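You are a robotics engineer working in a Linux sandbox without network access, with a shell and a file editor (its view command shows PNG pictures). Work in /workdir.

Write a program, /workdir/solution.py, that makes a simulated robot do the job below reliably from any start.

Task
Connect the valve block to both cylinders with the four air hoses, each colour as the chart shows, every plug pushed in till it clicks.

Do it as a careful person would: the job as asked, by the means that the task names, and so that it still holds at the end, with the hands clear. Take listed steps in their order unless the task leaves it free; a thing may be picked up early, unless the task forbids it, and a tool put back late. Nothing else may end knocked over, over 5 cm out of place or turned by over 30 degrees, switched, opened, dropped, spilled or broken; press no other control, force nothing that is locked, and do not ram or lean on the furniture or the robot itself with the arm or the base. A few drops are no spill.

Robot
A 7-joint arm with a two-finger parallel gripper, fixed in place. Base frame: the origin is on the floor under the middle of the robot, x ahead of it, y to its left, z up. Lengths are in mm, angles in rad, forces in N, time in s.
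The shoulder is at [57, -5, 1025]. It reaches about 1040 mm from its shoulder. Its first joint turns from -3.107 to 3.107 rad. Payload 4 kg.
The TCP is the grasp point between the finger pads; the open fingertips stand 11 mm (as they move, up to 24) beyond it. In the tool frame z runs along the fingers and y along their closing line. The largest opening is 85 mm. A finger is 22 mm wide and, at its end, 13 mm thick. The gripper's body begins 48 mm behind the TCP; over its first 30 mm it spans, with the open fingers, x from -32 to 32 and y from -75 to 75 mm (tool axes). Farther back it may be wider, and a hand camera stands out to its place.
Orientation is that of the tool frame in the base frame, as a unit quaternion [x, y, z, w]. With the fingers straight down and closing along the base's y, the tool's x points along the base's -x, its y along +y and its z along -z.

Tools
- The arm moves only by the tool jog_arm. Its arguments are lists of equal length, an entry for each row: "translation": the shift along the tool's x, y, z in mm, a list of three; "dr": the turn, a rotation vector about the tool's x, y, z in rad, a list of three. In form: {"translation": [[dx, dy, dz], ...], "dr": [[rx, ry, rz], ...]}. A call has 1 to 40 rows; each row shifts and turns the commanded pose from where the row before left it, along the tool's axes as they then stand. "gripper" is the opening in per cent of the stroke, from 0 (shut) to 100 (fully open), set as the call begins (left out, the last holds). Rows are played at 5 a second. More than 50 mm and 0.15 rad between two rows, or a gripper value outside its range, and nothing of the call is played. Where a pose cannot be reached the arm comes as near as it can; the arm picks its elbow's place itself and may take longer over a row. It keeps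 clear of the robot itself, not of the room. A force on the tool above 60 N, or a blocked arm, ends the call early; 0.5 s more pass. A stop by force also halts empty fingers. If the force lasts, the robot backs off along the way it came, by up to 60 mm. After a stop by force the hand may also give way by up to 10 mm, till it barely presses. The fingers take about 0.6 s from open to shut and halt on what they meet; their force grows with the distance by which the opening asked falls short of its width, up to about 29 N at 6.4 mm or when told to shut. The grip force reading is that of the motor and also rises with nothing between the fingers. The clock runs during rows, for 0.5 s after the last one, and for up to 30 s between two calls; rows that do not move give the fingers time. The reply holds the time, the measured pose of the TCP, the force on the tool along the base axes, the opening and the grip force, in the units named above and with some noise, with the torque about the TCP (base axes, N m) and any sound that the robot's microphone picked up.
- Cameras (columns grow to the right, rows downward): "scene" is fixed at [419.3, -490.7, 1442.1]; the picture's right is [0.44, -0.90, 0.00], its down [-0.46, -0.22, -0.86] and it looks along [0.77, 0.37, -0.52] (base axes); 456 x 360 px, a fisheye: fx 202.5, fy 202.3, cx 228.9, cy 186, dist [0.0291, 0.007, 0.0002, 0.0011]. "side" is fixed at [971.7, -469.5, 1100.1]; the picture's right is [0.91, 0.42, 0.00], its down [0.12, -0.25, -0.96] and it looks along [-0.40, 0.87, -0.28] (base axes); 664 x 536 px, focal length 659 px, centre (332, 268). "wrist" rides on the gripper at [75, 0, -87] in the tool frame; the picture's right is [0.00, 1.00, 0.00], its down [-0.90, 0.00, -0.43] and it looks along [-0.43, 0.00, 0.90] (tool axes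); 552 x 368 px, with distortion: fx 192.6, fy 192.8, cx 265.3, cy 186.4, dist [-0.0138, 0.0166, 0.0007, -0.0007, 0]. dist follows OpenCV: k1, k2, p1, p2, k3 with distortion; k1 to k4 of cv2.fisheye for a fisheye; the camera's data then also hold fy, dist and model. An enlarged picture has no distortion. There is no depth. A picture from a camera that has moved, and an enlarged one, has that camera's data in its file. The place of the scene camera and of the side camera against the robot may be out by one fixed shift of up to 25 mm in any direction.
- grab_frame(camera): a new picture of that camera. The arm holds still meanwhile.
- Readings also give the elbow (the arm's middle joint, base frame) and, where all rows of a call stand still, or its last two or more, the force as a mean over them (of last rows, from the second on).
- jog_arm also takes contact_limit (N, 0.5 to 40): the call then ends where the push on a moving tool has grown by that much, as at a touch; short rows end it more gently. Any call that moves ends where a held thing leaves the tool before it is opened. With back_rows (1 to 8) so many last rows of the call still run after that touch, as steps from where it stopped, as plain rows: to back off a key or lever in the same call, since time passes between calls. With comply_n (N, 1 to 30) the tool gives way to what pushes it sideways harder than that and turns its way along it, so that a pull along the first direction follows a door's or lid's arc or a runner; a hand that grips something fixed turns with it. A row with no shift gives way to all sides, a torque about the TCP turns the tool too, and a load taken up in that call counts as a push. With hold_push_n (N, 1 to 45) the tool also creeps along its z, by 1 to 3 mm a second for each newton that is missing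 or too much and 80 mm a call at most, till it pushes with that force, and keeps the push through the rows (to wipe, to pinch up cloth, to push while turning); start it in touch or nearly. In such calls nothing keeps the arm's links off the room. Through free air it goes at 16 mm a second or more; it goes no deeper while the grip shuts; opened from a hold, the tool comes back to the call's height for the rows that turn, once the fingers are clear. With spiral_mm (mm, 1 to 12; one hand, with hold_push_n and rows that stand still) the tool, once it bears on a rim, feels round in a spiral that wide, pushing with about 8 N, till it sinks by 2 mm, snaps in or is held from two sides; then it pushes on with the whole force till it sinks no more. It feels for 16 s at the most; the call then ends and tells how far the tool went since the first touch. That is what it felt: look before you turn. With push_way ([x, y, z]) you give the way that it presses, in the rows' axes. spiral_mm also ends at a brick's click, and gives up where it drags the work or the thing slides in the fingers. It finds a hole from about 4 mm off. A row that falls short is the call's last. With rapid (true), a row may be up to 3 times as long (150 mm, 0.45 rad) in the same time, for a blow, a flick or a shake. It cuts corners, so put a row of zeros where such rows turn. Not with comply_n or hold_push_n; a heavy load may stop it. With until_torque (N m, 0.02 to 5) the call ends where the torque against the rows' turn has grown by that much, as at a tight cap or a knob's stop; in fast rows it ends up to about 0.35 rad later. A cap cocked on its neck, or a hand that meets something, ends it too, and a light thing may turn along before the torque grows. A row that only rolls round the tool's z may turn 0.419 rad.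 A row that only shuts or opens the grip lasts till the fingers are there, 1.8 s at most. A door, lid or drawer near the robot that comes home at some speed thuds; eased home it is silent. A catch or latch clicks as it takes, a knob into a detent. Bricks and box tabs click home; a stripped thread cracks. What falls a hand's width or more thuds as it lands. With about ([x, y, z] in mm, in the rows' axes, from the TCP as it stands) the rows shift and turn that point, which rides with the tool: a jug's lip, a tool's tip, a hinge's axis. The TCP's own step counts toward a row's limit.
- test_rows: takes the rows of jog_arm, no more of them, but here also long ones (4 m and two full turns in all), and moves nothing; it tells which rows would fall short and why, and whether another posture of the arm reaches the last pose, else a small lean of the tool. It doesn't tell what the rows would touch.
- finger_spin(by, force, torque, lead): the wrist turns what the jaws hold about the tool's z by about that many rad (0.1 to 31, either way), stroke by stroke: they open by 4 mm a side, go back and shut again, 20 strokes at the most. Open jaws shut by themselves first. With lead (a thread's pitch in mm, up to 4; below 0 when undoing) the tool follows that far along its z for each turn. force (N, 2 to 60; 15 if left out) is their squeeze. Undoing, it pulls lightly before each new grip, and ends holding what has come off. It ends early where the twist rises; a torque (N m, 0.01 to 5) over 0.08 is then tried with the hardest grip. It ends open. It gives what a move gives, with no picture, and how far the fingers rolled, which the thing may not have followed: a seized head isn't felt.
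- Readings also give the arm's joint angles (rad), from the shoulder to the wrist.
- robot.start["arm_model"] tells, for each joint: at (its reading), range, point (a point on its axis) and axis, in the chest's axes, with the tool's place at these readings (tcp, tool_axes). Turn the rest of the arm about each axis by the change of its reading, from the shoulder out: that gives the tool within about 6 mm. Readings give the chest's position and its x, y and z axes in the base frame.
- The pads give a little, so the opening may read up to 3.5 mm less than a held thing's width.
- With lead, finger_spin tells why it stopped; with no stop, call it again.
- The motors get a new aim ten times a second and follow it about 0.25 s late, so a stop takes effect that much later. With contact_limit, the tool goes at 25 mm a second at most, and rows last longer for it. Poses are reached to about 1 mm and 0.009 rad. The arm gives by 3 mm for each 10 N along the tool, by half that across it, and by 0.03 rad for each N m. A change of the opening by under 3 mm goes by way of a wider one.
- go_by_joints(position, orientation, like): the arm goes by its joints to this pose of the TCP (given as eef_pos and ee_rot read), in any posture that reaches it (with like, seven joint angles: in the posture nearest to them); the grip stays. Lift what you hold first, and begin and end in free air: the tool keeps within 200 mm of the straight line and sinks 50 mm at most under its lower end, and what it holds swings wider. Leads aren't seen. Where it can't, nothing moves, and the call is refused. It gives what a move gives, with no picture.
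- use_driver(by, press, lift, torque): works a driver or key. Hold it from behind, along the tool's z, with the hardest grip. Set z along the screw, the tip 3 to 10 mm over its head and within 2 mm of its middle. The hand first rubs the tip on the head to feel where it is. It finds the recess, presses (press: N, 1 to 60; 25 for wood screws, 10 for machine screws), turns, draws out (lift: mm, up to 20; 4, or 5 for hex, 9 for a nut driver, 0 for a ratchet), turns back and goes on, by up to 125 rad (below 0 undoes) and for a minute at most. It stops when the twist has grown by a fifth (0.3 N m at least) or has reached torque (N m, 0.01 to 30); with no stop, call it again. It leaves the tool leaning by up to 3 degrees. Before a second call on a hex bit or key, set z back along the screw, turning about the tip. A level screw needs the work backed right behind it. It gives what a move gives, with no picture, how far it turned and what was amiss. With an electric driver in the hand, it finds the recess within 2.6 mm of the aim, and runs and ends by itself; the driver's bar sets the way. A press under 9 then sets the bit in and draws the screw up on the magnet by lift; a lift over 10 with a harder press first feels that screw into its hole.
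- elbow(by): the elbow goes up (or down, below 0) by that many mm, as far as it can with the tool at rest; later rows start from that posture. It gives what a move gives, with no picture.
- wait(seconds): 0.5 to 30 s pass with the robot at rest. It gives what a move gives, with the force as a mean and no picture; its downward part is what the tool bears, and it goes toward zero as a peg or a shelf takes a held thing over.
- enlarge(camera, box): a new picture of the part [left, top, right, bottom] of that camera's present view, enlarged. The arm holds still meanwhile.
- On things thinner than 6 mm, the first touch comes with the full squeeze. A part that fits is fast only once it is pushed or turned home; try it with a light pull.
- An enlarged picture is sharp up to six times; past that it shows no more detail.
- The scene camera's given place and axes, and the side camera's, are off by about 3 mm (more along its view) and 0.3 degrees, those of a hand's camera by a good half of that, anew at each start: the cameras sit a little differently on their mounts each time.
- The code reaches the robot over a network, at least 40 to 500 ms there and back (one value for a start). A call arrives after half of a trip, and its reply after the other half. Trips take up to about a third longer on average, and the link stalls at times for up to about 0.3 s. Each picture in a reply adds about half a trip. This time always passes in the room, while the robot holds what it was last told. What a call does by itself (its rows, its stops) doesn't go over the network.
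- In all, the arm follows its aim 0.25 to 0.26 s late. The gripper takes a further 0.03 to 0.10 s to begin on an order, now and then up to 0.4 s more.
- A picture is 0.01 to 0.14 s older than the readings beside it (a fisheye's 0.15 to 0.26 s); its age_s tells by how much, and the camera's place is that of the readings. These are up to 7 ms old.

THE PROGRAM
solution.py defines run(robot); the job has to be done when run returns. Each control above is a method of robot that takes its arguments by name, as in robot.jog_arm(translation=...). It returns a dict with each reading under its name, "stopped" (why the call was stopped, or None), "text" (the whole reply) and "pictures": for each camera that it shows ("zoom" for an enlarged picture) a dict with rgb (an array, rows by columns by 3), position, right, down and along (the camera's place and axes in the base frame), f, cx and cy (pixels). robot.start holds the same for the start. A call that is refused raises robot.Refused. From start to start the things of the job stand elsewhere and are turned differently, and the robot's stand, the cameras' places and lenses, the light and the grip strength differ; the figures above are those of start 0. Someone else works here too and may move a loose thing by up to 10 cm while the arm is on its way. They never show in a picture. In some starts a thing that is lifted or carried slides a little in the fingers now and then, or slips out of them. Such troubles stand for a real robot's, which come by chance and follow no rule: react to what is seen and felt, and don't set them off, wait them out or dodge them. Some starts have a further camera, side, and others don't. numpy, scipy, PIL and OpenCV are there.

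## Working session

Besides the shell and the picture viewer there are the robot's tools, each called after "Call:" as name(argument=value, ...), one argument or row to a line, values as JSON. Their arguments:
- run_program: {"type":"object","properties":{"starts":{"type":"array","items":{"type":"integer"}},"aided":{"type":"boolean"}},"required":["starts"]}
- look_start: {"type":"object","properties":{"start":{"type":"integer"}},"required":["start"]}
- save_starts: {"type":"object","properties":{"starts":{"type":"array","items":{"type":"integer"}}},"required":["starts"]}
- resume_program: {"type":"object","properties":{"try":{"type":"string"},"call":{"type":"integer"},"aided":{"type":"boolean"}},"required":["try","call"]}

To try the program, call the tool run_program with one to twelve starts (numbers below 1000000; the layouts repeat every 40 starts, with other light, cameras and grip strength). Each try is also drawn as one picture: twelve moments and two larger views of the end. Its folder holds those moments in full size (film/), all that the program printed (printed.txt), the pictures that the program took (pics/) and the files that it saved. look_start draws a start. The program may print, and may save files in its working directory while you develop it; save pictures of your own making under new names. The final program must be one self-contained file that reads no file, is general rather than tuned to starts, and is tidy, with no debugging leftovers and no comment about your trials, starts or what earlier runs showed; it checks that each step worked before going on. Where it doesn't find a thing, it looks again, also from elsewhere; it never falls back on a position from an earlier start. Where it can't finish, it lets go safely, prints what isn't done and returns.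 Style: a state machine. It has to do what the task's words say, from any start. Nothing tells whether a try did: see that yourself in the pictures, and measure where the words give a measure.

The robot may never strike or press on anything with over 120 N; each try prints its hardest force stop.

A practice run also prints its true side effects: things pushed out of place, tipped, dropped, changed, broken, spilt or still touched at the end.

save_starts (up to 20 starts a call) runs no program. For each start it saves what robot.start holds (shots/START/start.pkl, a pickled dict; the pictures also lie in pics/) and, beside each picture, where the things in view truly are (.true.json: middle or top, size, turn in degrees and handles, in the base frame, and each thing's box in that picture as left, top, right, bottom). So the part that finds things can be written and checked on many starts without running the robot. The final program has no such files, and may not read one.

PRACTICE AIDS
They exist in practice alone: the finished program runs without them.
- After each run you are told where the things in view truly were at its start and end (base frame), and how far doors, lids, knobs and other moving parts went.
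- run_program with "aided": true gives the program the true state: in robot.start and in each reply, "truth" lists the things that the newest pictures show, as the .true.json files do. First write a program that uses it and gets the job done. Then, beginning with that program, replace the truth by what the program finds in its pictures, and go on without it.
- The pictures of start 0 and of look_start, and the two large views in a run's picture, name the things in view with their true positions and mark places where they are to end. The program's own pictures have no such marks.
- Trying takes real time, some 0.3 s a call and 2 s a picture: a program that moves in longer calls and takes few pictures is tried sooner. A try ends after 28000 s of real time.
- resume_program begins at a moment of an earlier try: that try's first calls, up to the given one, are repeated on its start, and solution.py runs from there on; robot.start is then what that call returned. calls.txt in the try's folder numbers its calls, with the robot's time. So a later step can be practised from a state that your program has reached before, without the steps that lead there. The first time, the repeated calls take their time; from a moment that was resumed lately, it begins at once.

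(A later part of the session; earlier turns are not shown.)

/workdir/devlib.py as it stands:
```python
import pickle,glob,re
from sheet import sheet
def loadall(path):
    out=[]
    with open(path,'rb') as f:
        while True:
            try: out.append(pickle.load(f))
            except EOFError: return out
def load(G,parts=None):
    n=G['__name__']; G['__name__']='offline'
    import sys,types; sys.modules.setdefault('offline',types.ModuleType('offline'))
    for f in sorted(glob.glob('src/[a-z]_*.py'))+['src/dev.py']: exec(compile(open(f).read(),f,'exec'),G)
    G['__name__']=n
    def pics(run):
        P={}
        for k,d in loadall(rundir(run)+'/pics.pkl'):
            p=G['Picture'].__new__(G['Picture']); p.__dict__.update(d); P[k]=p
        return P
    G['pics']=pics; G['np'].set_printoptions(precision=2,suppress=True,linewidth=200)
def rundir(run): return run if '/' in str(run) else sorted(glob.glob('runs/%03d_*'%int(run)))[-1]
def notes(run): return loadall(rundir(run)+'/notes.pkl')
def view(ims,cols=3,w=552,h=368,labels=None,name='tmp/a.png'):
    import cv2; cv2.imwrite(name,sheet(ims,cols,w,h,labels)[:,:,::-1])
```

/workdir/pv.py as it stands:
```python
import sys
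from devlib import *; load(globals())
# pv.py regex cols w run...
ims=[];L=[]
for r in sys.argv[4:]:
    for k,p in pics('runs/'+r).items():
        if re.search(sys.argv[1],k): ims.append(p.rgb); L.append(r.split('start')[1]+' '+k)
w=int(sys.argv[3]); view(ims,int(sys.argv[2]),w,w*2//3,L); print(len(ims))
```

```bash
cd /workdir && cat src/e_job.py
```

```text
# ---------------------------------------------------------------- the job

class State(enum.Enum):
    FIND_RAIL = enum.auto()
    MEASURE_PORTS = enum.auto()
    READ_CHART = enum.auto()
    SURVEY = enum.auto()
    CHOOSE = enum.auto()
    EXAMINE = enum.auto()
    GRASP = enum.auto()
    SHIFT = enum.auto()
    HOIST = enum.auto()
    CARRY = enum.auto()
    AIM = enum.auto()
    PUSH = enum.auto()
    PUT_DOWN = enum.auto()
    LET_GO = enum.auto()
    INSPECT = enum.auto()
    PARK = enum.auto()
    DONE = enum.auto()


VIEW_H, HOVER_H, HANG_H = 280.0, 105.0, 485.0
HANG_BACK = 85.0
STAND_OFF = 26.0
MOST_TRIES = 12


class Job:
    def __init__(self, robot):
        self.arm = Arm(robot)
        self.kinematics = self.arm.kinematics
        self.table = table_colour(self.arm.wide.rgb)
        self.rail = self.bench = self.wiring = None
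        self.tries = Counter()
        self.expected = {}
        self.colour = self.port = self.plug = self.landing = self.hold = self.held = self.mouth = None
        self.misses = 0

    def run(self):
        state = State.FIND_RAIL
        while state is not State.DONE:
            trace("==", state.name, self.colour, self.port)  #DEV
            state = getattr(self, state.name.lower())()

    # ---- helpers

    def pose_at(self, u, w, h, turn=0.0, pitch=0.0):
        heading = self.rail.heading + turn
        return self.kinematics.within_reach(Pose(self.rail.world([u, w, h]), heading, lean_toward(heading, pitch)))

    def at_height(self, pose, h):
        return self.kinematics.within_reach(pose.at_height(self.rail.table + h))

    def open_ports(self, colour):
        return [port for port in self.wiring[colour] if port not in self.bench.seated]

    def tether(self):
        """The port that already holds the other end of the hose in work, if any."""
        return next((port for port in self.wiring[self.colour] if port in self.bench.seated), None)

    def rise(self, h):
        if self.arm.pose.place[2] < self.rail.table + h - 1:
            self.arm.move(self.at_height(self.arm.pose, h))

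    def travel(self, pose):
        """Take the empty hand to a pose high over the table, and get the elbow up on the way."""
        arm, roll = self.arm, self.kinematics.roll
        self.rise(200)
        if abs(arm.reply["joint angles"][2]) > 0.5 or abs(roll(arm.pose) - roll(pose)) > 2.5:
            arm.move(Pose(pose.place, pose.heading - roll(pose) + np.clip(roll(arm.pose), -2.5, 2.5), pose.lean))
            arm.jump(pose)
        return arm.move(arm.nearest_turn(pose, roll(pose)), rest=2, gripper=100)

    def scan(self, w, u=-40.0):
        """Look down on a stretch of the table and note what lies there."""
        self.travel(self.arm.nearest_turn(self.pose_at(u, np.clip(w, -380, 380), VIEW_H, np.pi)))
        picture = self.arm.zoom(self.rail.world([u - 15, w, 0]), 1.5, "over")
        self.bench.update(picture, self.bench.loose_scores(picture, self.table))
        trace("seen", [p for c in COLOURS for p in self.bench.plugs[c]])  #DEV

    def lies_under(self, colour):
        """Whether another loose hose lies across this one."""
        for other in COLOURS:
            places = self.bench.touching(colour, other)
            if other != colour and len(self.open_ports(other)) == 2 and len(places) > 3:
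                picture = self.arm.zoom(places.mean(0), 3.0, "cross")
                scores = self.bench.loose_scores(picture, self.table)
                below, above = (cuts(picture, scores, *pair, self.rail.table) for pair in ((colour, other), (other, colour)))
                trace("cuts", colour, other, below, above)  #DEV
                if below > above:
                    return True
        return False

    def ways(self, colour):
        """Ways to begin a hose, as (cost, colour, plug, port, landing)."""
        bench, ways = self.bench, []
        plugs, loop = bench.plugs[colour][:2], PORT_W[list(self.wiring[colour])]
        buried = [plug for other in COLOURS if other != colour for plug in bench.plugs[other][:len(self.open_ports(other))]
                  if loop.min() - 60 < self.rail.local(plug.place)[1] < loop.max() + 60]
        base = 0.1 * COLOURS.index(colour) + 0.8 * len(buried) + 1.5 * self.lies_under(colour) + 0.5 * self.tries[colour]
        for plug, side in itertools.product(plugs, (-1, 1)):
            grasps = bench.grasps(plug)
            port = min(self.wiring[colour], key=lambda port: side * PORT_W[port])
            cost, landing = bench.landing(colour, port, side, self.wiring)
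            bend = sum(np.sign(np.cross(plug.axis, other.place - plug.place)[2]) for other in plugs)
            ways.append((base + cost + (grasps[0].cost if grasps else 20) + WRONG * (bend * side < 0), colour, plug, port, landing))
            trace("way", ways[-1][:4], base, cost, bend * side)  #DEV
        return ways

    def stand_off(self, heading):
        """The hand's pose with the held plug a little before its port, at the turn nearest to a heading."""
        place = self.rail.ports[self.port] - (PLUG_TIP + STAND_OFF) * self.rail.axes[:, 0] + HOLD_DEPTH * UP
        return Pose(place, heading + wrap(self.rail.heading - heading))

    def swings(self, pose):
        """The turn of the wrist at a pose, and the swing from there to the port, that suit both arm and hose."""
        goal, roll = self.stand_off(pose.heading), self.kinematics.roll
        tether = self.tether()
        side = 0 if tether is None else np.sign(self.rail.local(pose.place)[1] - PORT_W[tether])
        natural = wrap(goal.heading - pose.heading + 1.3 * side) - 1.3 * side
        options = []
        for swing, turns in itertools.product((natural, natural - 2 * np.pi * np.sign(natural)), (-1, 0, 1)):
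            start = self.arm.nearest_turn(pose, 2 * np.pi * turns)
            worst = max(abs(roll(start)), abs(roll(Pose(goal.place, start.heading + swing))))
            options.append((worst + 10 * (worst > ROLL_LIMIT) + 3 * abs(side) * (swing != natural), start, swing))
        return min(options, key=lambda option: option[0])[1:]

    def carried(self, *poses, **options):
        """Move with a plug in the hand; tells whether it is still there."""
        self.arm.move(*map(self.kinematics.within_reach, poses), **options)
        return self.arm.gap > 0.6 * self.hold.width

    def look_at_hold(self):
        """Measure how the plug sits between the fingers; returns the picture."""
        arm = self.arm
        picture = arm.zoom(arm.tcp + arm.tool @ [-24, 0, HOLD_DEPTH], 3.6, "held")
        guess = Plug(self.colour, arm.tcp + arm.tool @ self.held.place, arm.tool @ self.held.axis)
        plug = fit_plug(picture, colour_scores(picture.rgb, self.table), guess, [6, 1.5, 3, 0.03, 0.2])
        self.held = Plug(self.colour, (plug.place - arm.tcp) @ arm.tool, plug.axis @ arm.tool, plug.misfit)
        trace("held", self.held.place, self.held.axis * 100, plug.misfit)  #DEV
        note("held", (len(_KEPT) - 1, plug.__dict__))  #DEV
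        return picture

    def depth(self):
        """How far the held plug's tip is inside its port."""
        return (self.arm.tcp + self.arm.tool @ self.held.at(PLUG_TIP) - self.mouth) @ self.rail.axes[:, 0]

    # ---- states

    def find_rail(self):
        arm = self.arm
        self.rail = find_rail(arm.wide)
        ahead, z = self.kinematics.azimuth(arm.tcp), max(arm.tcp[2], 1100.0)
        for radius, side in itertools.product((340, 450), (0, 0.6, -0.6, 1.2, -1.2)):
            if self.rail:
                break
            place = self.kinematics.shoulder * [1, 1, 0] + radius * level(ahead + side) + z * UP
            arm.jump(arm.nearest_turn(Pose(place, ahead + side), self.kinematics.roll(arm.pose)))
            arm.move(arm.pose, rest=1)
            self.rail = find_rail(arm.look("search"))
        _RAIL[0] = self.rail  #DEV
        return State.MEASURE_PORTS if self.rail else State.DONE

    def measure_ports(self):
        arm, sightings = self.arm, []
        first = arm.nearest_turn(self.pose_at(-80, -130, VIEW_H, 0.5, 0.2), -np.pi + 0.5)
        arm.move(Pose(first.place, arm.pose.heading))
        arm.jump(first)
        for u, w, h, turn, pitch in ((-70, -160, 120, 0.45, 0.2), (-60, 0, 120, 0, 0.45), (-70, 160, 120, -0.3, 0.1)):
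            arm.move(arm.nearest_turn(self.pose_at(u, w, h, turn, pitch), self.kinematics.roll(arm.pose)), rest=3)
            if not sightings:
                self.table = table_colour(arm.look("table").rgb)
            picture = arm.zoom(self.rail.world([0, 0.85 * w, PORT_H]), 2.2, "ports")
            sightings.append((picture, find_bores(picture, self.table, self.rail)))
        self.rail, arm.correction, miss = fit_rail(self.rail, sightings)
        self.bench = Bench(self.rail, self.kinematics)
        _RAIL[0] = self.rail  #DEV
        trace("rail", self.rail.origin, self.rail.heading, arm.correction[:3], 1000 * arm.correction[3:], miss)  #DEV
        note("rail", (self.rail.origin, self.rail.heading, arm.correction, self.table))  #DEV
        return State.READ_CHART

    def read_chart(self):
        arm = self.arm
        for w, h, pitch in ((0, 280, 0.8), (-90, 250, 0.9), (90, 250, 0.9), (0, 200, 1.0)):
            arm.move(arm.nearest_turn(self.pose_at(-10, w, h, 0, pitch), self.kinematics.roll(arm.pose)), rest=2)
            picture = arm.look("chart")
            toward = picture.origin + 400 * locate_chart(picture, self.bench.loose_scores(picture, self.table))
            for times in (2.2, 1.7):
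                self.wiring = read_wiring(arm.zoom(toward, times, "chartz"), self.rail)
                if self.wiring:
                    trace("wiring", self.wiring)  #DEV
                    return State.SURVEY
        return State.PARK

    def survey(self):
        self.scan(-330)
        self.scan(330)
        return State.CHOOSE

    def choose(self):
        """Pick the next plug and its port: the free end of a begun hose, else the hose that is easiest to begin."""
        bench, rail = self.bench, self.rail
        todo = [colour for colour in COLOURS if self.open_ports(colour) and self.tries[colour] < MOST_TRIES]
        if not todo:
            return State.INSPECT
        colour = min(todo, key=lambda colour: (len(self.open_ports(colour)), colour != self.colour))
        likely = [rail.local(plug.place)[1] for plug in bench.plugs[colour][:1]] or self.expected.get(colour, [])
        for w, u in [(w, -40) for w in likely] + list(itertools.product((0, 330, -330), (-40, -110))):
            self.scan(w, u)
            if bench.plugs[colour]:
                break
        else:
            self.tries[colour] += 4
            return State.CHOOSE
        if len(self.open_ports(colour)) == 1:
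            self.colour, self.plug, self.port = colour, bench.plugs[colour][0], self.open_ports(colour)[0]
        else:
            near = [other for other in todo if any(abs(rail.local(plug.place)[1] - w) < 260 for plug in bench.plugs[other])]
            ways = [way for other in {colour, *near} for way in self.ways(other)]
            _, self.colour, self.plug, self.port, self.landing = min(ways, key=lambda way: way[0])
        self.tries[self.colour] += 1
        return State.EXAMINE

    def examine(self):
        """Look at the plug from close above, and decide how to take it."""
        arm, bench, plug = self.arm, self.bench, self.plug
        for _ in range(3):
            hover = Pose(plug.at(10), heading_of(plug.axis))
            h = next((h for h in np.arange(HOVER_H, VIEW_H, 10) if bench.room(self.at_height(hover, h), FULL_GAP) > 15), VIEW_H)
            hover, _ = self.swings(self.at_height(hover, h))
            arm.move(self.at_height(hover, max(h, arm.pose.place[2] - self.rail.table - 100)), hover, rest=2)
            picture = arm.zoom(plug.at(-5), 2.8, "plug")
            scores = bench.loose_scores(picture, self.table)
            bench.update(picture, scores)
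            near = min(bench.plugs[self.colour], key=lambda other: np.linalg.norm(other.place - plug.place), default=None)
            if near is None or not picture.holds(picture.project(near.place), 10):
                return State.CHOOSE
            moved = np.linalg.norm(near.place - plug.place) > 25 or near.axis @ plug.axis < 0.8
            plug = near
            if not moved:
                break
        plug = fit_plug(picture, scores, plug, [3, 3, 4, 0.12, 0.15])
        trace("fit", near, plug)  #DEV
        note("plug", (len(_KEPT) - 1, plug.__dict__))  #DEV
        if plug.place[2] < self.rail.table + PLUG_RADIUS + 4:
            plug.place = picture.on_plane(picture.project(plug.place), self.rail.table + PLUG_RADIUS)[0]
        grasps = bench.grasps(plug)
        if not grasps:
            return State.CHOOSE
        self.plug, self.hold = plug, grasps[0]
        trace("grasp", self.hold.pose, self.hold.gap, self.hold.width, self.hold.direct, self.hold.cost)  #DEV
        return State.GRASP

    def grasp(self):
        arm, hold = self.arm, self.hold
        pose = self.swings(hold.pose)[0] if hold.direct else arm.nearest_turn(hold.pose)
        if abs(pose.heading - arm.pose.heading) > 0.5:
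            self.rise(160)
        arm.move(self.at_height(pose, arm.pose.place[2] - self.rail.table), gripper=100 * hold.gap / FULL_GAP)
        if not arm.move(pose.shifted(50 * UP)) or not arm.settle(pose.shifted(22 * UP), 0.8):
            return State.LET_GO
        low = arm.pose.shifted(-22 * UP)
        if not (arm.move(low.shifted(7 * UP), step=4, contact_limit=4) and arm.move(low, step=2, rest=1, contact_limit=3)):
            arm.move(arm.pose.shifted(0.5 * UP), rest=1)
        short = arm.tcp[2] - pose.place[2]
        if short > 8:
            return State.LET_GO
        arm.grip(0)
        if not hold.width - 3.8 < arm.gap < hold.width + 1.2:
            return State.LET_GO
        self.held = Plug(self.colour, np.array([*((self.plug.place - arm.tcp) @ arm.tool * [1, 0, 1])]), self.plug.axis @ arm.tool * [1, 0, 1])
        if not hold.direct or short > 3.5:
            return State.SHIFT
        self.misses = 0
        return State.HOIST if self.tether() is None else State.CARRY

    def shift(self):
        """Move a plug that lies badly to a free place nearby."""
        arm = self.arm
        pose = self.bench.free_place(self.plug, arm.pose, self.tether())
        trace("shift", pose)  #DEV
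        if pose and self.carried(arm.pose.shifted(14 * UP), pose.shifted(14 * UP), step=12, turn=0.1, contact_limit=10):
            arm.move(arm.pose.at_height(pose.place[2]), step=3, contact_limit=3)
        return State.LET_GO

    def hoist(self):
        """Lift the whole hose, turn it toward the rail, and lay it out straight with its far plug at the landing."""
        arm, rail = self.arm, self.rail
        start = arm.pose
        goal = self.stand_off(start.heading + self.swings(start)[1])
        u, w, _ = rail.local(start.place + 70 * level(start.heading))
        high = Pose(rail.world([np.clip(u, -140, -40), np.clip(w, -420, 420), HANG_H]), start.heading)
        over = Pose(self.landing + HANG_BACK * rail.axes[:, 0], goal.heading)
        self.bench.forget(self.colour)
        self.expected[self.colour] = [w]
        if not self.carried(start.shifted(30 * UP), start.toward(high, 0.3).at_height(rail.table + 150), high, step=20):
            return State.LET_GO
        self.expected[self.colour] = [rail.local(self.landing)[1]]
        if not self.carried(self.at_height(over, HANG_H), step=18, turn=0.1, rest=4):
            return State.LET_GO
        arc = [self.at_height(over.toward(goal, np.sin(angle)), 100 + 340 * np.cos(angle)) for angle in np.linspace(0, np.pi / 2, 7)]
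        if not self.carried(*arc, step=18, rest=1):
            return State.LET_GO
        self.look_at_hold()
        return State.AIM

    def carry(self):
        """Bring the second plug of a hose to its port."""
        arm = self.arm
        start = arm.pose
        goal = self.stand_off(start.heading + self.swings(start)[1])
        over = self.at_height(goal.shifted(-15 * self.rail.axes[:, 0]), 100)
        h = 100
        while h < 200 and min(self.bench.room(self.at_height(start.toward(over, part), h), 15) for part in np.linspace(0, 1, 12)) < 10:
            h += 10
        self.bench.forget(self.colour)
        self.expected[self.colour] = [PORT_W[self.port]]
        if not self.carried(start.shifted(30 * UP), self.at_height(start.toward(over, 0.1), h), self.at_height(over, h), over,
                            step=20, turn=0.1, rest=1):
            return State.LET_GO
        self.look_at_hold()
        return State.AIM

    def aim(self):
        """Hold the plug level before its port, look at both, and line them up."""
        arm, rail = self.arm, self.rail
        inward = rail.axes[:, 0]

        def presenting(mouth, distance):
            pitch = np.clip(np.arcsin(self.held.axis[2]), -0.04, 0.45)
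            pose = Pose(mouth, self.stand_off(arm.pose.heading).heading, lean_toward(rail.heading, pitch))
            return pose.shifted(-distance * inward - pose.rotation.apply(self.held.at(PLUG_TIP)))

        for _ in range(3):
            x, _, z = self.held.place
            if self.held.misfit > 0.55 or not (-9 < x < 5 and z < 21.5 and -0.2 < self.held.axis[2] < 0.5):
                return State.PUT_DOWN
            if not self.carried(presenting(rail.ports[self.port], STAND_OFF), step=15, rest=3):
                return State.LET_GO
            tip = self.held.at(PLUG_TIP)
            picture = self.look_at_hold()
            if np.linalg.norm(self.held.at(PLUG_TIP) - tip) < 1.8:
                break
        self.mouth = rail.ports[self.port]
        bores = find_bores(picture, self.table, rail, 4.0)
        if self.port in bores:
            ray = picture.rays(bores[self.port])[0]
            self.mouth = picture.origin + ray * (ray @ (self.mouth - picture.origin))
        arm.settle(presenting(self.mouth + (0, 1.5, -1.5)[self.misses] * UP, 4.0), 0.6)
        return State.PUSH if arm.gap > 9 else State.LET_GO

    def push(self):
        """Push the plug in till it clicks, and try it with a light pull."""
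        arm, inward = self.arm, self.rail.axes[:, 0]
        before = arm.pose
        arm.move(before.shifted(13 * inward), step=2, rest=2, contact_limit=10)
        trace("depth", self.depth())  #DEV
        clicked = False
        if self.depth() > 3:
            for reach in (27, 31, 35):
                arm.move(before.shifted(reach * inward), step=3, rest=2, contact_limit=20)
                clicked = "snap" in str(arm.reply.get("heard"))
                if clicked or arm.force @ inward < -24:
                    break
            deepest = self.depth()
            arm.move(before.shifted((deepest - 0.5) * inward), step=4, rest=3)
            trace("pull", deepest, self.depth(), arm.force @ inward, clicked)  #DEV
            if deepest > 12.5 and deepest - self.depth() < 1.5 and (clicked or arm.force @ inward > 3):
                arm.move(before.shifted((deepest + 3.5) * inward), rest=1)
                self.bench.seated[self.port] = self.colour
                return State.LET_GO
        arm.zoom(self.mouth, 5, "rim")  #DEV
        self.misses += 1
        if not self.carried(before.shifted(-(STAND_OFF - 4) * inward), step=6):
            return State.LET_GO
        return State.AIM if self.misses < 3 else State.PUT_DOWN

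    def put_down(self):
        """Lay a badly held plug on the table, to take it anew."""
        arm = self.arm
        plug = Plug(self.colour, arm.tcp + arm.tool @ self.held.place, arm.tool @ self.held.axis)
        pose = self.bench.free_place(plug, arm.pose, self.tether())
        if pose:
            self.expected[self.colour] = [self.rail.local(pose.place)[1]]
            pose = pose.at_height(max(pose.place[2], self.rail.table + 25))
            if self.carried(self.at_height(arm.pose, 80), self.at_height(pose, 80), pose.shifted(20 * UP), step=15):
                arm.move(pose, step=3, contact_limit=3)
        return State.LET_GO

    def let_go(self):
        arm = self.arm
        arm.grip(max(arm.gap + 11, 16))
        arm.move(self.kinematics.within_reach(arm.pose.shifted(45 * UP)), step=15)
        return State.CHOOSE

    def inspect(self):
        self.travel(self.arm.nearest_turn(self.pose_at(-80, 0, VIEW_H, np.pi)))
        self.arm.zoom(self.rail.world([-80, 0, 0]), 1.5, "end")
        return State.PARK

    def park(self):
        print("seated", sorted(self.bench.seated), dict(self.tries), "t", self.arm.reply["t"])
        return State.DONE


WRONG = 1.0


def run(robot):
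    Job(robot).run()
```

Call:
run_program(
  starts=[17,2],
  aided=true,
)

```text
start 17: the program ran to its end; ended at 978 s after 381 calls; force stops 0; side effects: none; picture: runs/013_start17/film.png
truly, at the start (base frame, mm): red air hose middle [531.0, -363.0, 743.0]; red plug middle [443.0, -263.0, 747.0], turned -113.0 degrees; red plug middle [423.0, -309.0, 747.0], turned -113.0 degrees; blue air hose middle [558.0, 345.0, 743.0]; blue plug middle [453.0, 422.0, 747.0], turned -115.0 degrees; blue plug middle [432.0, 377.0, 747.0], turned -115.0 degrees; yellow air hose middle [604.0, 211.0, 743.0]; yellow plug middle [500.0, 289.0, 747.0], turned -116.0 degrees; yellow plug middle [478.0, 244.0, 747.0], turned -116.0 degrees; green air hose middle [574.0, -500.0, 743.0]; green plug middle [444.0, -487.0, 747.0], turned -85.0 degrees; green plug middle [449.0, -537.0, 747.0], turned -85.0 degrees; hose chart middle [783.0, -170.0, 873.0], turned -107.0 degrees
truly, at the end (base frame, mm): red air hose middle [369.0, 70.0, 763.0]; red plug middle [490.0, -1.0, 780.0], turned 90.0 degrees; red plug middle [490.0, 92.0, 780.0], turned 90.0 degrees; blue air hose middle [377.0, -166.0, 764.0]; blue plug middle [490.0, -288.0, 780.0], turned 90.0 degrees; blue plug middle [490.0, -47.0, 780.0], turned 90.0 degrees; yellow air hose middle [378.0, 28.0, 759.0]; yellow plug middle [490.0, -93.0, 780.0], turned 90.0 degrees; yellow plug middle [490.0, 148.0, 780.0], turned 91.0 degrees; green air hose middle [364.0, -185.0, 759.0]; green plug middle [490.0, -232.0, 780.0], turned 90.0 degrees; green plug middle [490.0, -139.0, 780.0], turned 90.0 degrees; hose chart middle [783.0, -170.0, 873.0], turned -107.0 degrees
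seated [0, 1, 2, 3, 4, 5, 6, 7] {'yellow': 2, 'red': 2, 'green': 6, 'blue': 3} t 976.7

start 2: the program ran to its end; ended at 899 s after 435 calls; force stops 0; side effects: none; picture: runs/013_start2/film.png
truly, at the start (base frame, mm): red air hose middle [681.0, 31.0, 743.0]; red plug middle [565.0, -26.0, 747.0], turned -56.0 degrees; red plug middle [593.0, -68.0, 747.0], turned -56.0 degrees; blue air hose middle [283.0, 656.0, 743.0]; blue plug middle [156.0, 630.0, 747.0], turned -68.0 degrees; blue plug middle [175.0, 584.0, 747.0], turned -68.0 degrees; yellow air hose middle [291.0, 530.0, 743.0]; yellow plug middle [180.0, 467.0, 747.0], turned -55.0 degrees; yellow plug middle [209.0, 426.0, 747.0], turned -55.0 degrees; green air hose middle [852.0, 66.0, 743.0]; green plug middle [729.0, 22.0, 747.0], turned -60.0 degrees; green plug middle [755.0, -21.0, 747.0], turned -60.0 degrees
truly, at the end (base frame, mm): red air hose middle [301.0, 285.0, 762.0]; red plug middle [417.0, 345.0, 780.0], turned 135.0 degrees; red plug middle [352.0, 411.0, 780.0], turned 135.0 degrees; blue air hose middle [456.0, 149.0, 760.0]; blue plug middle [620.0, 143.0, 780.0], turned 134.0 degrees; blue plug middle [450.0, 313.0, 780.0], turned 136.0 degrees; yellow air hose middle [335.0, 300.0, 764.0]; yellow plug middle [482.0, 281.0, 780.0], turned -46.0 degrees; yellow plug middle [312.0, 450.0, 780.0], turned -43.0 degrees; green air hose middle [455.0, 142.0, 771.0]; green plug middle [580.0, 182.0, 780.0], turned -44.0 degrees; green plug middle [515.0, 248.0, 780.0], turned -45.0 degrees; hose chart middle [636.0, 521.0, 873.0], turned -39.0 degrees
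seated [0, 1, 2, 3, 4, 5, 6, 7] {'yellow': 4, 'blue': 2, 'red': 3, 'green': 6} t 898.5
```

```bash
cd /workdir && grep -vE '^  |^bore|^pic|^seen|^way' runs/013_start17/log.txt | cut -c1-170 | grep -vE '== (EXAMINE|GRASP|AIM|PUSH|LET_GO|CHOOSE)'
```

```text
== FIND_RAIL None None
== MEASURE_PORTS None None
rail [500.2 -72.1 740.0] 0.00 [-2.7 0.3 0.1] [-1.0 2.5 -3.3] 0.03
== READ_CHART None None
wiring {'yellow': (0, 4), 'red': (1, 2), 'green': (5, 6), 'blue': (3, 7)}
== SURVEY None None
cuts yellow red 0 0
cuts yellow green 0 0
cuts yellow blue 0 0
cuts blue yellow 0 0
fit yellow([7.7 357.3 7.5] h150 s0 m0.03) yellow([8.2 358.2 6.8] h154 s-1 m0.11)
grasp P([8.4 358.2 24.5] 154 l0.00) 29.00 15.00 True 0.00
== HOIST yellow 4
held [-1.0 -2.0 15.6] [-100.0 0.7 -0.8] 0.15
held [-2.5 -1.6 15.9] [-100.0 0.0 2.8] 0.18
held [-2.5 -1.6 16.9] [-100.0 -0.1 0.0] 0.19
depth 6.63
pull 15.56 15.53 5.25 True
fit yellow([-100.6 233.5 7.5] h60 s0 m0.01) yellow([-100.0 232.4 7.9] h60 s-0 m0.10)
grasp P([-99.9 232.5 24.5] 60 l0.00) 29.00 15.00 True 0.00
== CARRY yellow 0
held [-1.0 -1.5 18.0] [-99.2 0.3 -12.4] 0.50
held [-1.6 -1.6 17.4] [-100.0 -0.6 2.3] 0.18
held [-2.0 -1.9 17.5] [-100.0 -0.6 -0.7] 0.18
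depth 7.15
pull 16.14 16.16 5.62 True
fit red([-71.8 -238.7 7.5] h157 s0 m0.02) red([-69.5 -238.8 6.9] h157 s0 m0.10)
grasp P([-69.3 -238.9 24.5] 157 l0.00) 29.00 15.00 True 0.00
== HOIST red 1
held [0.9 -1.2 11.8] [-99.6 7.5 -4.2] 0.35
held [-2.8 -1.7 18.2] [-99.9 -1.1 -3.5] 0.18
held [-2.4 -1.5 18.1] [-99.9 -1.4 -4.4] 0.19
depth 6.52
pull 15.69 15.77 7.54 True
fit red([-125.1 -6.9 7.5] h-45 s0 m0.01) red([-126.9 -6.3 7.8] h-39 s-1 m0.10)
grasp P([-128.4 -8.3 24.5] -39 l0.00) 24.00 15.00 True 0.10
== CARRY red 2
held [-0.3 -1.4 18.2] [-99.9 -0.6 -3.4] 0.47
held [-0.2 -1.6 18.1] [-100.0 -0.7 1.2] 0.21
depth 7.25
pull 16.60 16.63 7.26 True
fit green([-46.6 -464.8 7.5] h180 s0 m0.01) green([-45.5 -463.7 5.7] h-175 s1 m0.09)
grasp P([-44.8 -463.6 24.5] -175 l0.00) 29.00 15.00 True 0.00
== HOIST green 5
held [0.8 -1.9 17.4] [-95.2 1.2 -30.6] 0.36
== PUT_DOWN green 5
fit green([-73.0 -70.7 7.5] h15 s0 m0.01) green([-73.3 -72.0 7.0] h16 s-2 m0.10)
grasp P([-73.5 -72.1 24.5] 16 l0.00) 29.00 15.00 True 0.00
== HOIST green 5
held [-1.1 -1.8 20.1] [-91.5 0.7 -40.3] 0.42
== PUT_DOWN green 5
fit green([-59.4 -110.4 7.5] h-0 s0 m0.03) green([-60.3 -109.8 8.0] h-3 s-2 m0.09)
grasp P([-60.1 -109.8 24.5] -3 l0.00) 29.00 15.00 True 0.00
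== HOIST green 5
held [-1.4 -1.6 20.7] [-92.5 0.4 -38.1] 0.42
== PUT_DOWN green 5
fit green([-77.2 -68.5 7.5] h7 s0 m0.02) green([-77.5 -69.9 7.6] h6 s-2 m0.09)
grasp P([-77.5 -69.9 24.5] 6 l0.00) 29.00 15.00 True 0.00
== HOIST green 5
held [-0.8 -1.6 17.1] [-97.5 0.9 -22.3] 0.38
== PUT_DOWN green 5
fit green([-75.2 -72.4 7.5] h7 s0 m0.02) green([-76.0 -72.2 7.7] h5 s-3 m0.09)
grasp P([-75.9 -72.2 24.5] 5 l0.00) 29.00 15.00 True 0.00
== HOIST green 5
held [-1.1 -1.7 17.2] [-98.7 0.7 -16.1] 0.42
held [-0.9 -1.9 17.4] [-99.6 -0.1 8.6] 0.18
held [0.2 -1.8 16.5] [-99.7 -0.2 8.1] 0.19
depth 7.48
pull 14.71 14.52 7.94 True
fit green([-133.6 -294.6 7.5] h-60 s0 m0.00) green([-132.9 -293.8 6.3] h-61 s0 m0.10)
grasp P([-133.1 -293.5 24.5] -61 l0.00) 29.00 15.00 True 0.00
== CARRY green 6
held [1.7 -1.8 18.5] [-99.5 -0.1 -9.6] 0.50
held [1.8 -1.9 17.4] [-99.9 -0.7 -3.5] 0.19
depth 7.84
pull 14.46 14.45 6.64 True
fit blue([-60.1 445.3 7.5] h150 s0 m0.01) blue([-59.1 446.3 7.3] h155 s-0 m0.12)
grasp P([-59.1 446.3 24.5] 155 l0.00) 29.00 15.00 True 0.00
== HOIST blue 3
held [-0.4 -1.9 17.8] [-95.7 1.1 -28.9] 0.46
== PUT_DOWN blue 3
fit blue([-93.0 -34.6 7.5] h-0 s0 m0.02) blue([-94.7 -35.6 7.4] h2 s-2 m0.11)
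grasp P([-94.7 -35.8 24.5] 2 l0.00) 28.52 15.00 True 0.01
== HOIST blue 3
held [0.5 -2.3 14.1] [-99.9 -4.8 -2.1] 0.39
held [-0.6 -1.8 16.5] [-99.9 -0.6 4.9] 0.24
held [-0.1 -1.8 16.6] [-100.0 -0.2 1.2] 0.27
depth 6.63
pull 14.69 14.67 7.23 True
fit blue([-111.6 -234.8 7.5] h-60 s0 m0.01) blue([-112.4 -232.6 9.2] h-60 s-3 m0.11)
grasp P([-112.0 -233.2 24.5] -60 l0.00) 29.00 15.00 True 0.00
== CARRY blue 7
held [1.4 -1.9 16.2] [-99.9 -0.0 4.6] 0.44
held [0.8 -1.8 15.8] [-99.8 -0.8 6.4] 0.24
depth 7.15
pull 14.82 14.65 7.26 True
== INSPECT blue 7
== PARK blue 7
```

View /workdir/runs/013_start17/film.png

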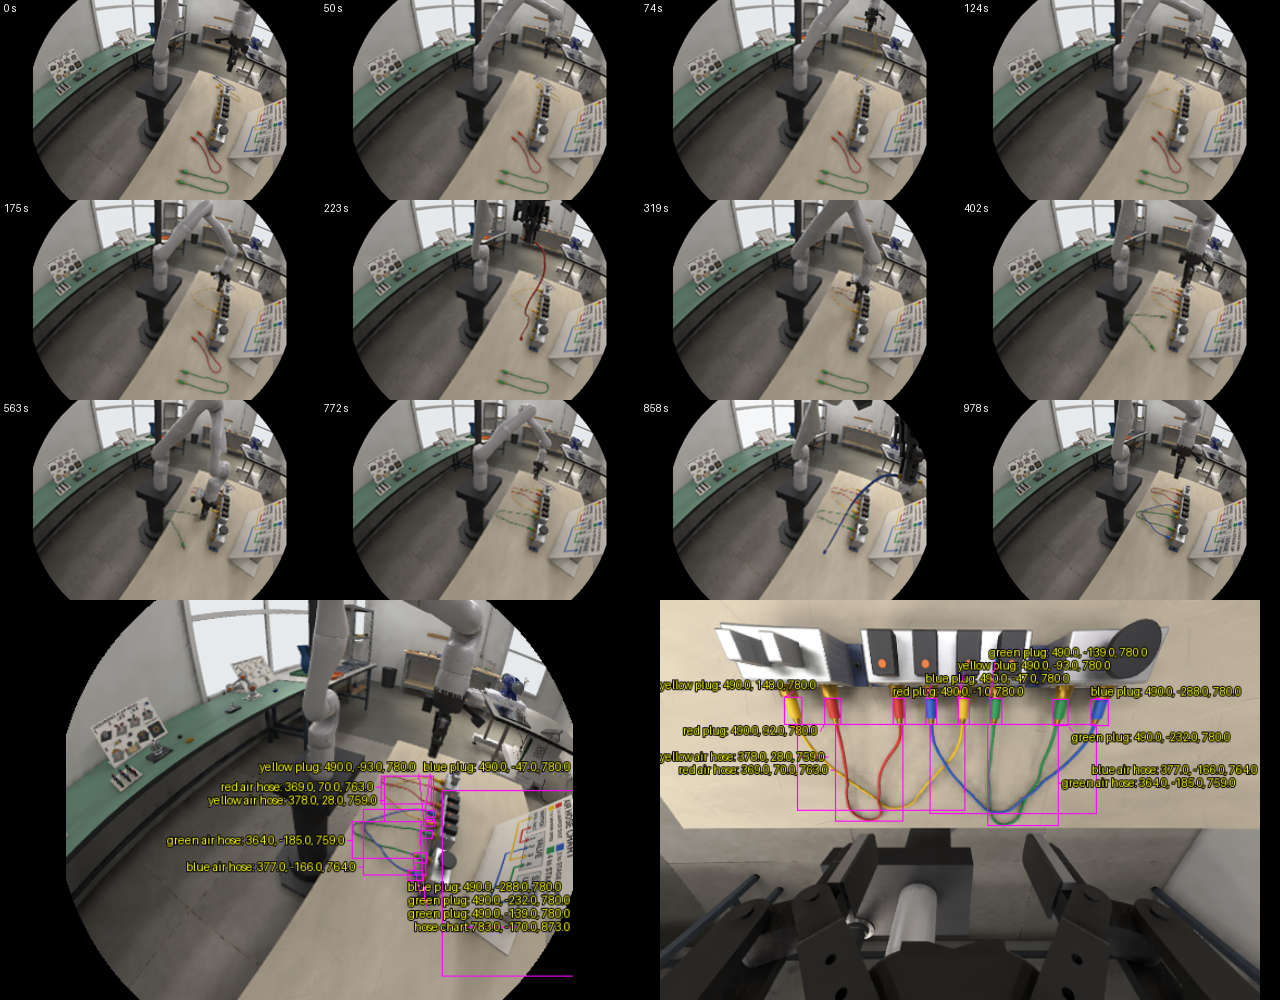

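```bash
cd /workdir && cat t6.py; grep -B1 -E '^held' runs/013_start17/log.txt | grep -v '^--' | paste - - | cut -c1-100; python3 pv.py held 6 300 013_start17
```

```text
import sys,time
from devlib import *; load(globals())
rng=np.random.default_rng(1)
for r in sys.argv[1:]:
    r='runs/'+r; P=list(pics(r).items()); N=notes(r); o,h,c,table=dict(N)['rail']
    for n,q in N:
        if n in('plug','held'):
            k,p=P[q[0]]; g=Plug(**q[1]); sc=colour_scores(p.rgb,table)
            T=[t for t in p.truth or [] if t['name']==g.colour+' plug']
            t=min(T,key=lambda t:np.linalg.norm(t['centre']-g.at(8))) if T else None
            F=[];t0=time.time()
            for i in range(4):
                e=rng.uniform(-1,1,4)*(i>0)
                if n=='plug': F.append(fit_plug(p,sc,Plug(g.colour,g.place+e[:3]*[3,3,5],level(heading_of(g.axis)+0.1*e[3])),[3,3,4,0.12,0.15]))
                else: F.append(fit_plug(p,sc,Plug(g.colour,p.tcp+p.tool@[8*e[0],0,17+4*e[1]],unit(p.tool@[-1,0,0.3*e[2]])),[6,1.5,3,0.03,0.2]))
            f=F[0]
            print(k,g.colour[0],'m%.2f'%f.misfit,'p %.1f'%np.degrees(np.arcsin(f.axis[2])),'z %.1f'%f.place[2],(f.place-p.tcp)@p.tool if n=='held' else '',t and ((f.at(32)-t['centre']-24*level(heading_of(g.axis)))@frame_of(g.axis)),'dev',np.array([np.linalg.norm(a.at(32)-f.at(32)) for a in F[1:]]),'%.1fs'%((time.time()-t0)/4))
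pic 014_held	held [-1.0 -2.0 15.6] [-100.0 0.7 -0.8] 0.15
pic 015_held	held [-2.5 -1.6 15.9] [-100.0 0.0 2.8] 0.18
pic 016_held	held [-2.5 -1.6 16.9] [-100.0 -0.1 0.0] 0.19
pic 019_held	held [-1.0 -1.5 18.0] [-99.2 0.3 -12.4] 0.50
pic 020_held	held [-1.6 -1.6 17.4] [-100.0 -0.6 2.3] 0.18
pic 021_held	held [-2.0 -1.9 17.5] [-100.0 -0.6 -0.7] 0.18
pic 024_held	held [0.9 -1.2 11.8] [-99.6 7.5 -4.2] 0.35
pic 025_held	held [-2.8 -1.7 18.2] [-99.9 -1.1 -3.5] 0.18
pic 026_held	held [-2.4 -1.5 18.1] [-99.9 -1.4 -4.4] 0.19
pic 029_held	held [-0.3 -1.4 18.2] [-99.9 -0.6 -3.4] 0.47
pic 030_held	held [-0.2 -1.6 18.1] [-100.0 -0.7 1.2] 0.21
pic 033_held	held [0.8 -1.9 17.4] [-95.2 1.2 -30.6] 0.36
pic 036_held	held [-1.1 -1.8 20.1] [-91.5 0.7 -40.3] 0.42
pic 039_held	held [-1.4 -1.6 20.7] [-92.5 0.4 -38.1] 0.42
pic 042_held	held [-0.8 -1.6 17.1] [-97.5 0.9 -22.3] 0.38
pic 045_held	held [-1.1 -1.7 17.2] [-98.7 0.7 -16.1] 0.42
pic 046_held	held [-0.9 -1.9 17.4] [-99.6 -0.1 8.6] 0.18
pic 047_held	held [0.2 -1.8 16.5] [-99.7 -0.2 8.1] 0.19
pic 050_held	held [1.7 -1.8 18.5] [-99.5 -0.1 -9.6] 0.50
pic 051_held	held [1.8 -1.9 17.4] [-99.9 -0.7 -3.5] 0.19
pic 054_held	held [-0.4 -1.9 17.8] [-95.7 1.1 -28.9] 0.46
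pic 057_held	held [0.5 -2.3 14.1] [-99.9 -4.8 -2.1] 0.39
pic 058_held	held [-0.6 -1.8 16.5] [-99.9 -0.6 4.9] 0.24
pic 059_held	held [-0.1 -1.8 16.6] [-100.0 -0.2 1.2] 0.27
pic 062_held	held [1.4 -1.9 16.2] [-99.9 -0.0 4.6] 0.44
pic 063_held	held [0.8 -1.8 15.8] [-99.8 -0.8 6.4] 0.24
26
```

View /workdir/tmp/a.png

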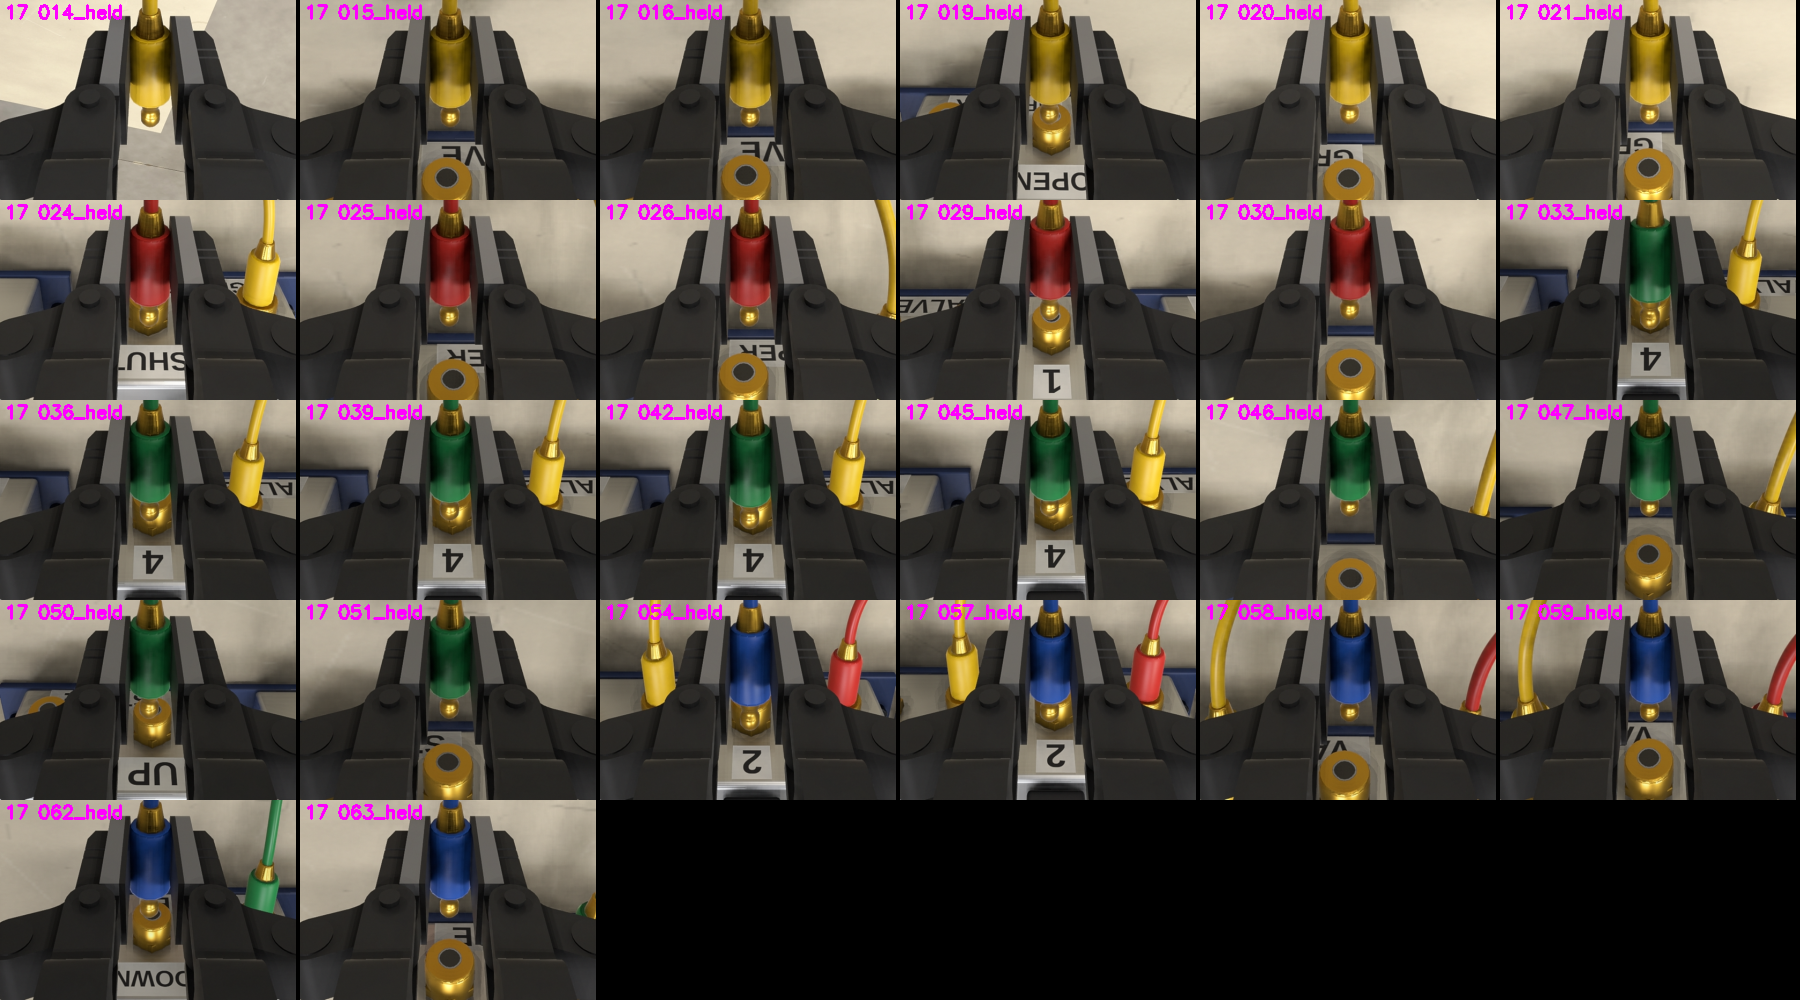

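```bash
cd /workdir && grep -n -m1 -A14 'HOIST' runs/013_start17/log.txt | cut -c1-330; grep -c 'out of reach' runs/013_start*/log.txt;  grep -vE '^  |^bore|^pic|^seen|^way|^held|^depth|^cuts' runs/013_start2/log.txt | cut -c1-170 | grep -vE '== (EXAMINE|GRASP|AIM|PUSH|LET_GO|CHOOSE)'
```

```text
68:== HOIST yellow 4
69-  74 move P([-54.5 388.8 485.0] -206 l0.00)  err[0.2 0.1 -2.6] F[-0.6 -0.3 0.5] gap 14.8 q3 -0.1 q7 -1.17 
70-  77 move P([-20.0 357.0 485.0] -360 l0.00)  err[-30.3 26.3 1.5] F[0.4 0.3 -0.1] gap 14.8 q3 -0.1 q7 -1.50 out of reach, approached as far as the arm can: row 4 (row 4: joint 6 at its end (1 is at the shoulder); short by 2.0 mm and 0.052 rad)
71-  82 move P([-51.9 38.0 281.7] -360 l0.00)  err[26.4 321.7 163.1] F[0.2 0.2 0.3] gap 14.8 q3 1.3 q7 -3.07 out of reach, approached as far as the arm can: row 16 (row 16: joint 6, 7 at its end (1 is at the shoulder); short by 3.0 mm and 0.14 rad)
72-pic 014_held
73-held [-1.0 -2.0 15.6] [-100.0 0.7 -0.8] 0.15
74-== AIM yellow 4
75-  92 move P([-58.9 -21.2 56.1] -360 l0.01)  err[-1.6 1.1 -2.1] F[-0.1 -0.1 -0.3] gap 14.8 q3 1.1 q7 -1.95 
76-pic 015_held
77-held [-2.5 -1.6 15.9] [-100.0 0.0 2.8] 0.18
78-  96 move P([-60.9 -21.4 56.3] -360 l0.03)  err[-1.2 1.7 -2.4] F[0.1 -0.0 0.0] gap 14.8 q3 1.1 q7 -1.89 
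79-pic 016_held
80-held [-2.5 -1.6 16.9] [-100.0 -0.1 0.0] 0.19
81-bore 4 0.88 0.44 0.03
82-  99 move P([-38.5 -20.9 57.4] -360 l0.00)  err[-0.6 1.5 -2.0] F[0.1 0.5 -0.0] gap 14.8 q3 1.1 q7 -1.99 
runs/013_start17/log.txt:3
runs/013_start2/log.txt:10
== FIND_RAIL None None
== MEASURE_PORTS None None
rail [473.1 303.3 740.7] 0.79 [-0.6 -0.6 -5.5] [-2.3 0.5 -0.2] 0.04
== READ_CHART None None
wiring {'yellow': (0, 4), 'red': (1, 2), 'green': (5, 6), 'blue': (3, 7)}
== SURVEY None None
fit yellow([-85.9 323.9 7.5] h172 s0 m0.02) yellow([-84.6 322.7 6.9] h169 s-1 m0.11)
grasp P([-84.4 322.6 24.5] -191 l0.00) 29.00 15.00 True 0.00
== HOIST yellow 4
== PUT_DOWN yellow 4
fit blue([12.1 452.3 7.5] h157 s0 m0.02) blue([13.3 453.5 7.1] h157 s-0 m0.12)
grasp P([13.4 453.5 24.5] -203 l0.00) 29.00 15.00 True 0.00
== HOIST blue 7
pull 14.66 14.63 7.09 True
fit blue([-126.1 7.4 7.5] h60 s0 m0.01) blue([-126.3 7.3 6.2] h59 s0 m0.13)
grasp P([-126.5 6.9 24.5] 59 l0.00) 29.00 15.00 True 0.00
== CARRY blue 3
pull 15.54 15.58 4.84 True
fit yellow([-22.0 381.6 7.5] h-60 s0 m0.01) yellow([-21.8 379.8 6.1] h-57 s0 m0.12)
grasp P([-22.1 380.3 24.5] -57 l0.00) 29.00 15.00 True 0.00
== HOIST yellow 4
== PUT_DOWN yellow 4
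fit yellow([-24.3 356.2 7.5] h-8 s0 m0.01) yellow([-27.1 357.3 7.2] h-5 s10 m0.12)
grasp P([-27.2 357.4 24.5] -5 l0.00) 29.00 15.00 True 0.00
== HOIST yellow 4
pull 10.69 10.31 9.64 False
pull 15.78 15.56 7.63 True
fit yellow([-106.0 92.2 7.5] h82 s0 m0.01) yellow([-104.6 91.1 6.9] h84 s-1 m0.11)
grasp P([-104.6 90.9 24.5] 84 l0.00) 29.00 15.00 True 0.00
== CARRY yellow 0
pull 15.81 15.11 9.03 True
fit red([-163.9 -298.2 7.5] h172 s0 m0.04) red([-163.4 -298.8 5.3] h169 s1 m0.12)
grasp P([-162.6 -298.8 24.5] -191 l0.00) 29.00 15.00 True 0.00
== HOIST red 2
pull 16.45 15.97 10.01 True
fit red([-78.5 302.9 7.5] h52 s0 m0.01) red([-78.7 304.1 5.5] h50 s0 m0.11)
grasp P([-79.2 303.5 24.5] 50 l0.00) 29.00 15.00 True 0.00
== CARRY red 1
== PUT_DOWN red 1
fit red([-46.3 145.5 7.5] h7 s0 m0.19) red([-47.7 144.3 8.9] h9 s-12 m0.15)
grasp P([-47.2 144.3 24.5] 9 l0.00) 29.00 15.00 True 0.00
== CARRY red 1
pull 17.10 17.10 6.84 True
fit green([-27.2 -430.0 7.5] h165 s0 m0.02) green([-26.2 -429.2 4.9] h165 s2 m0.10)
grasp P([-25.3 -429.4 24.5] -195 l0.00) 29.00 15.00 True 0.00
== HOIST green 5
== PUT_DOWN green 5
fit green([-49.0 -135.3 7.5] h30 s0 m0.04) green([-47.5 -135.8 6.2] h31 s-0 m0.10)
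grasp P([-74.2 -150.9 23.8] 28 l0.00) 18.50 4.50 False 1.75
== SHIFT green 5
shift P([-93.4 -132.0 23.9] -331 l0.00)
fit green([-67.6 -116.7 7.5] h37 s0 m0.02) green([-67.0 -118.2 5.9] h41 s-0 m0.10)
grasp P([-67.5 -118.5 24.5] 41 l0.00) 29.00 15.00 True 0.00
== HOIST green 5
== PUT_DOWN green 5
fit green([-79.0 -54.1 7.5] h30 s0 m0.01) green([-78.5 -53.5 5.5] h24 s0 m0.11)
grasp P([-79.2 -53.8 24.5] 24 l0.00) 29.00 15.00 True 0.00
== HOIST green 5
== PUT_DOWN green 5
fit green([-55.3 -114.7 7.5] h7 s0 m0.03) green([-56.7 -113.8 6.9] h3 s-0 m0.11)
grasp P([-56.9 -113.8 24.5] 3 l0.00) 29.00 15.00 True 0.00
== HOIST green 5
pull 14.13 14.19 7.01 True
fit green([-122.5 -215.0 7.5] h-68 s0 m0.01) green([-122.2 -215.1 6.5] h-68 s-1 m0.11)
grasp P([-123.4 -215.1 24.5] -68 l0.00) 26.71 15.00 True 0.05
== CARRY green 6
pull 14.89 14.00 7.94 True
== INSPECT green 6
== PARK green 6
```

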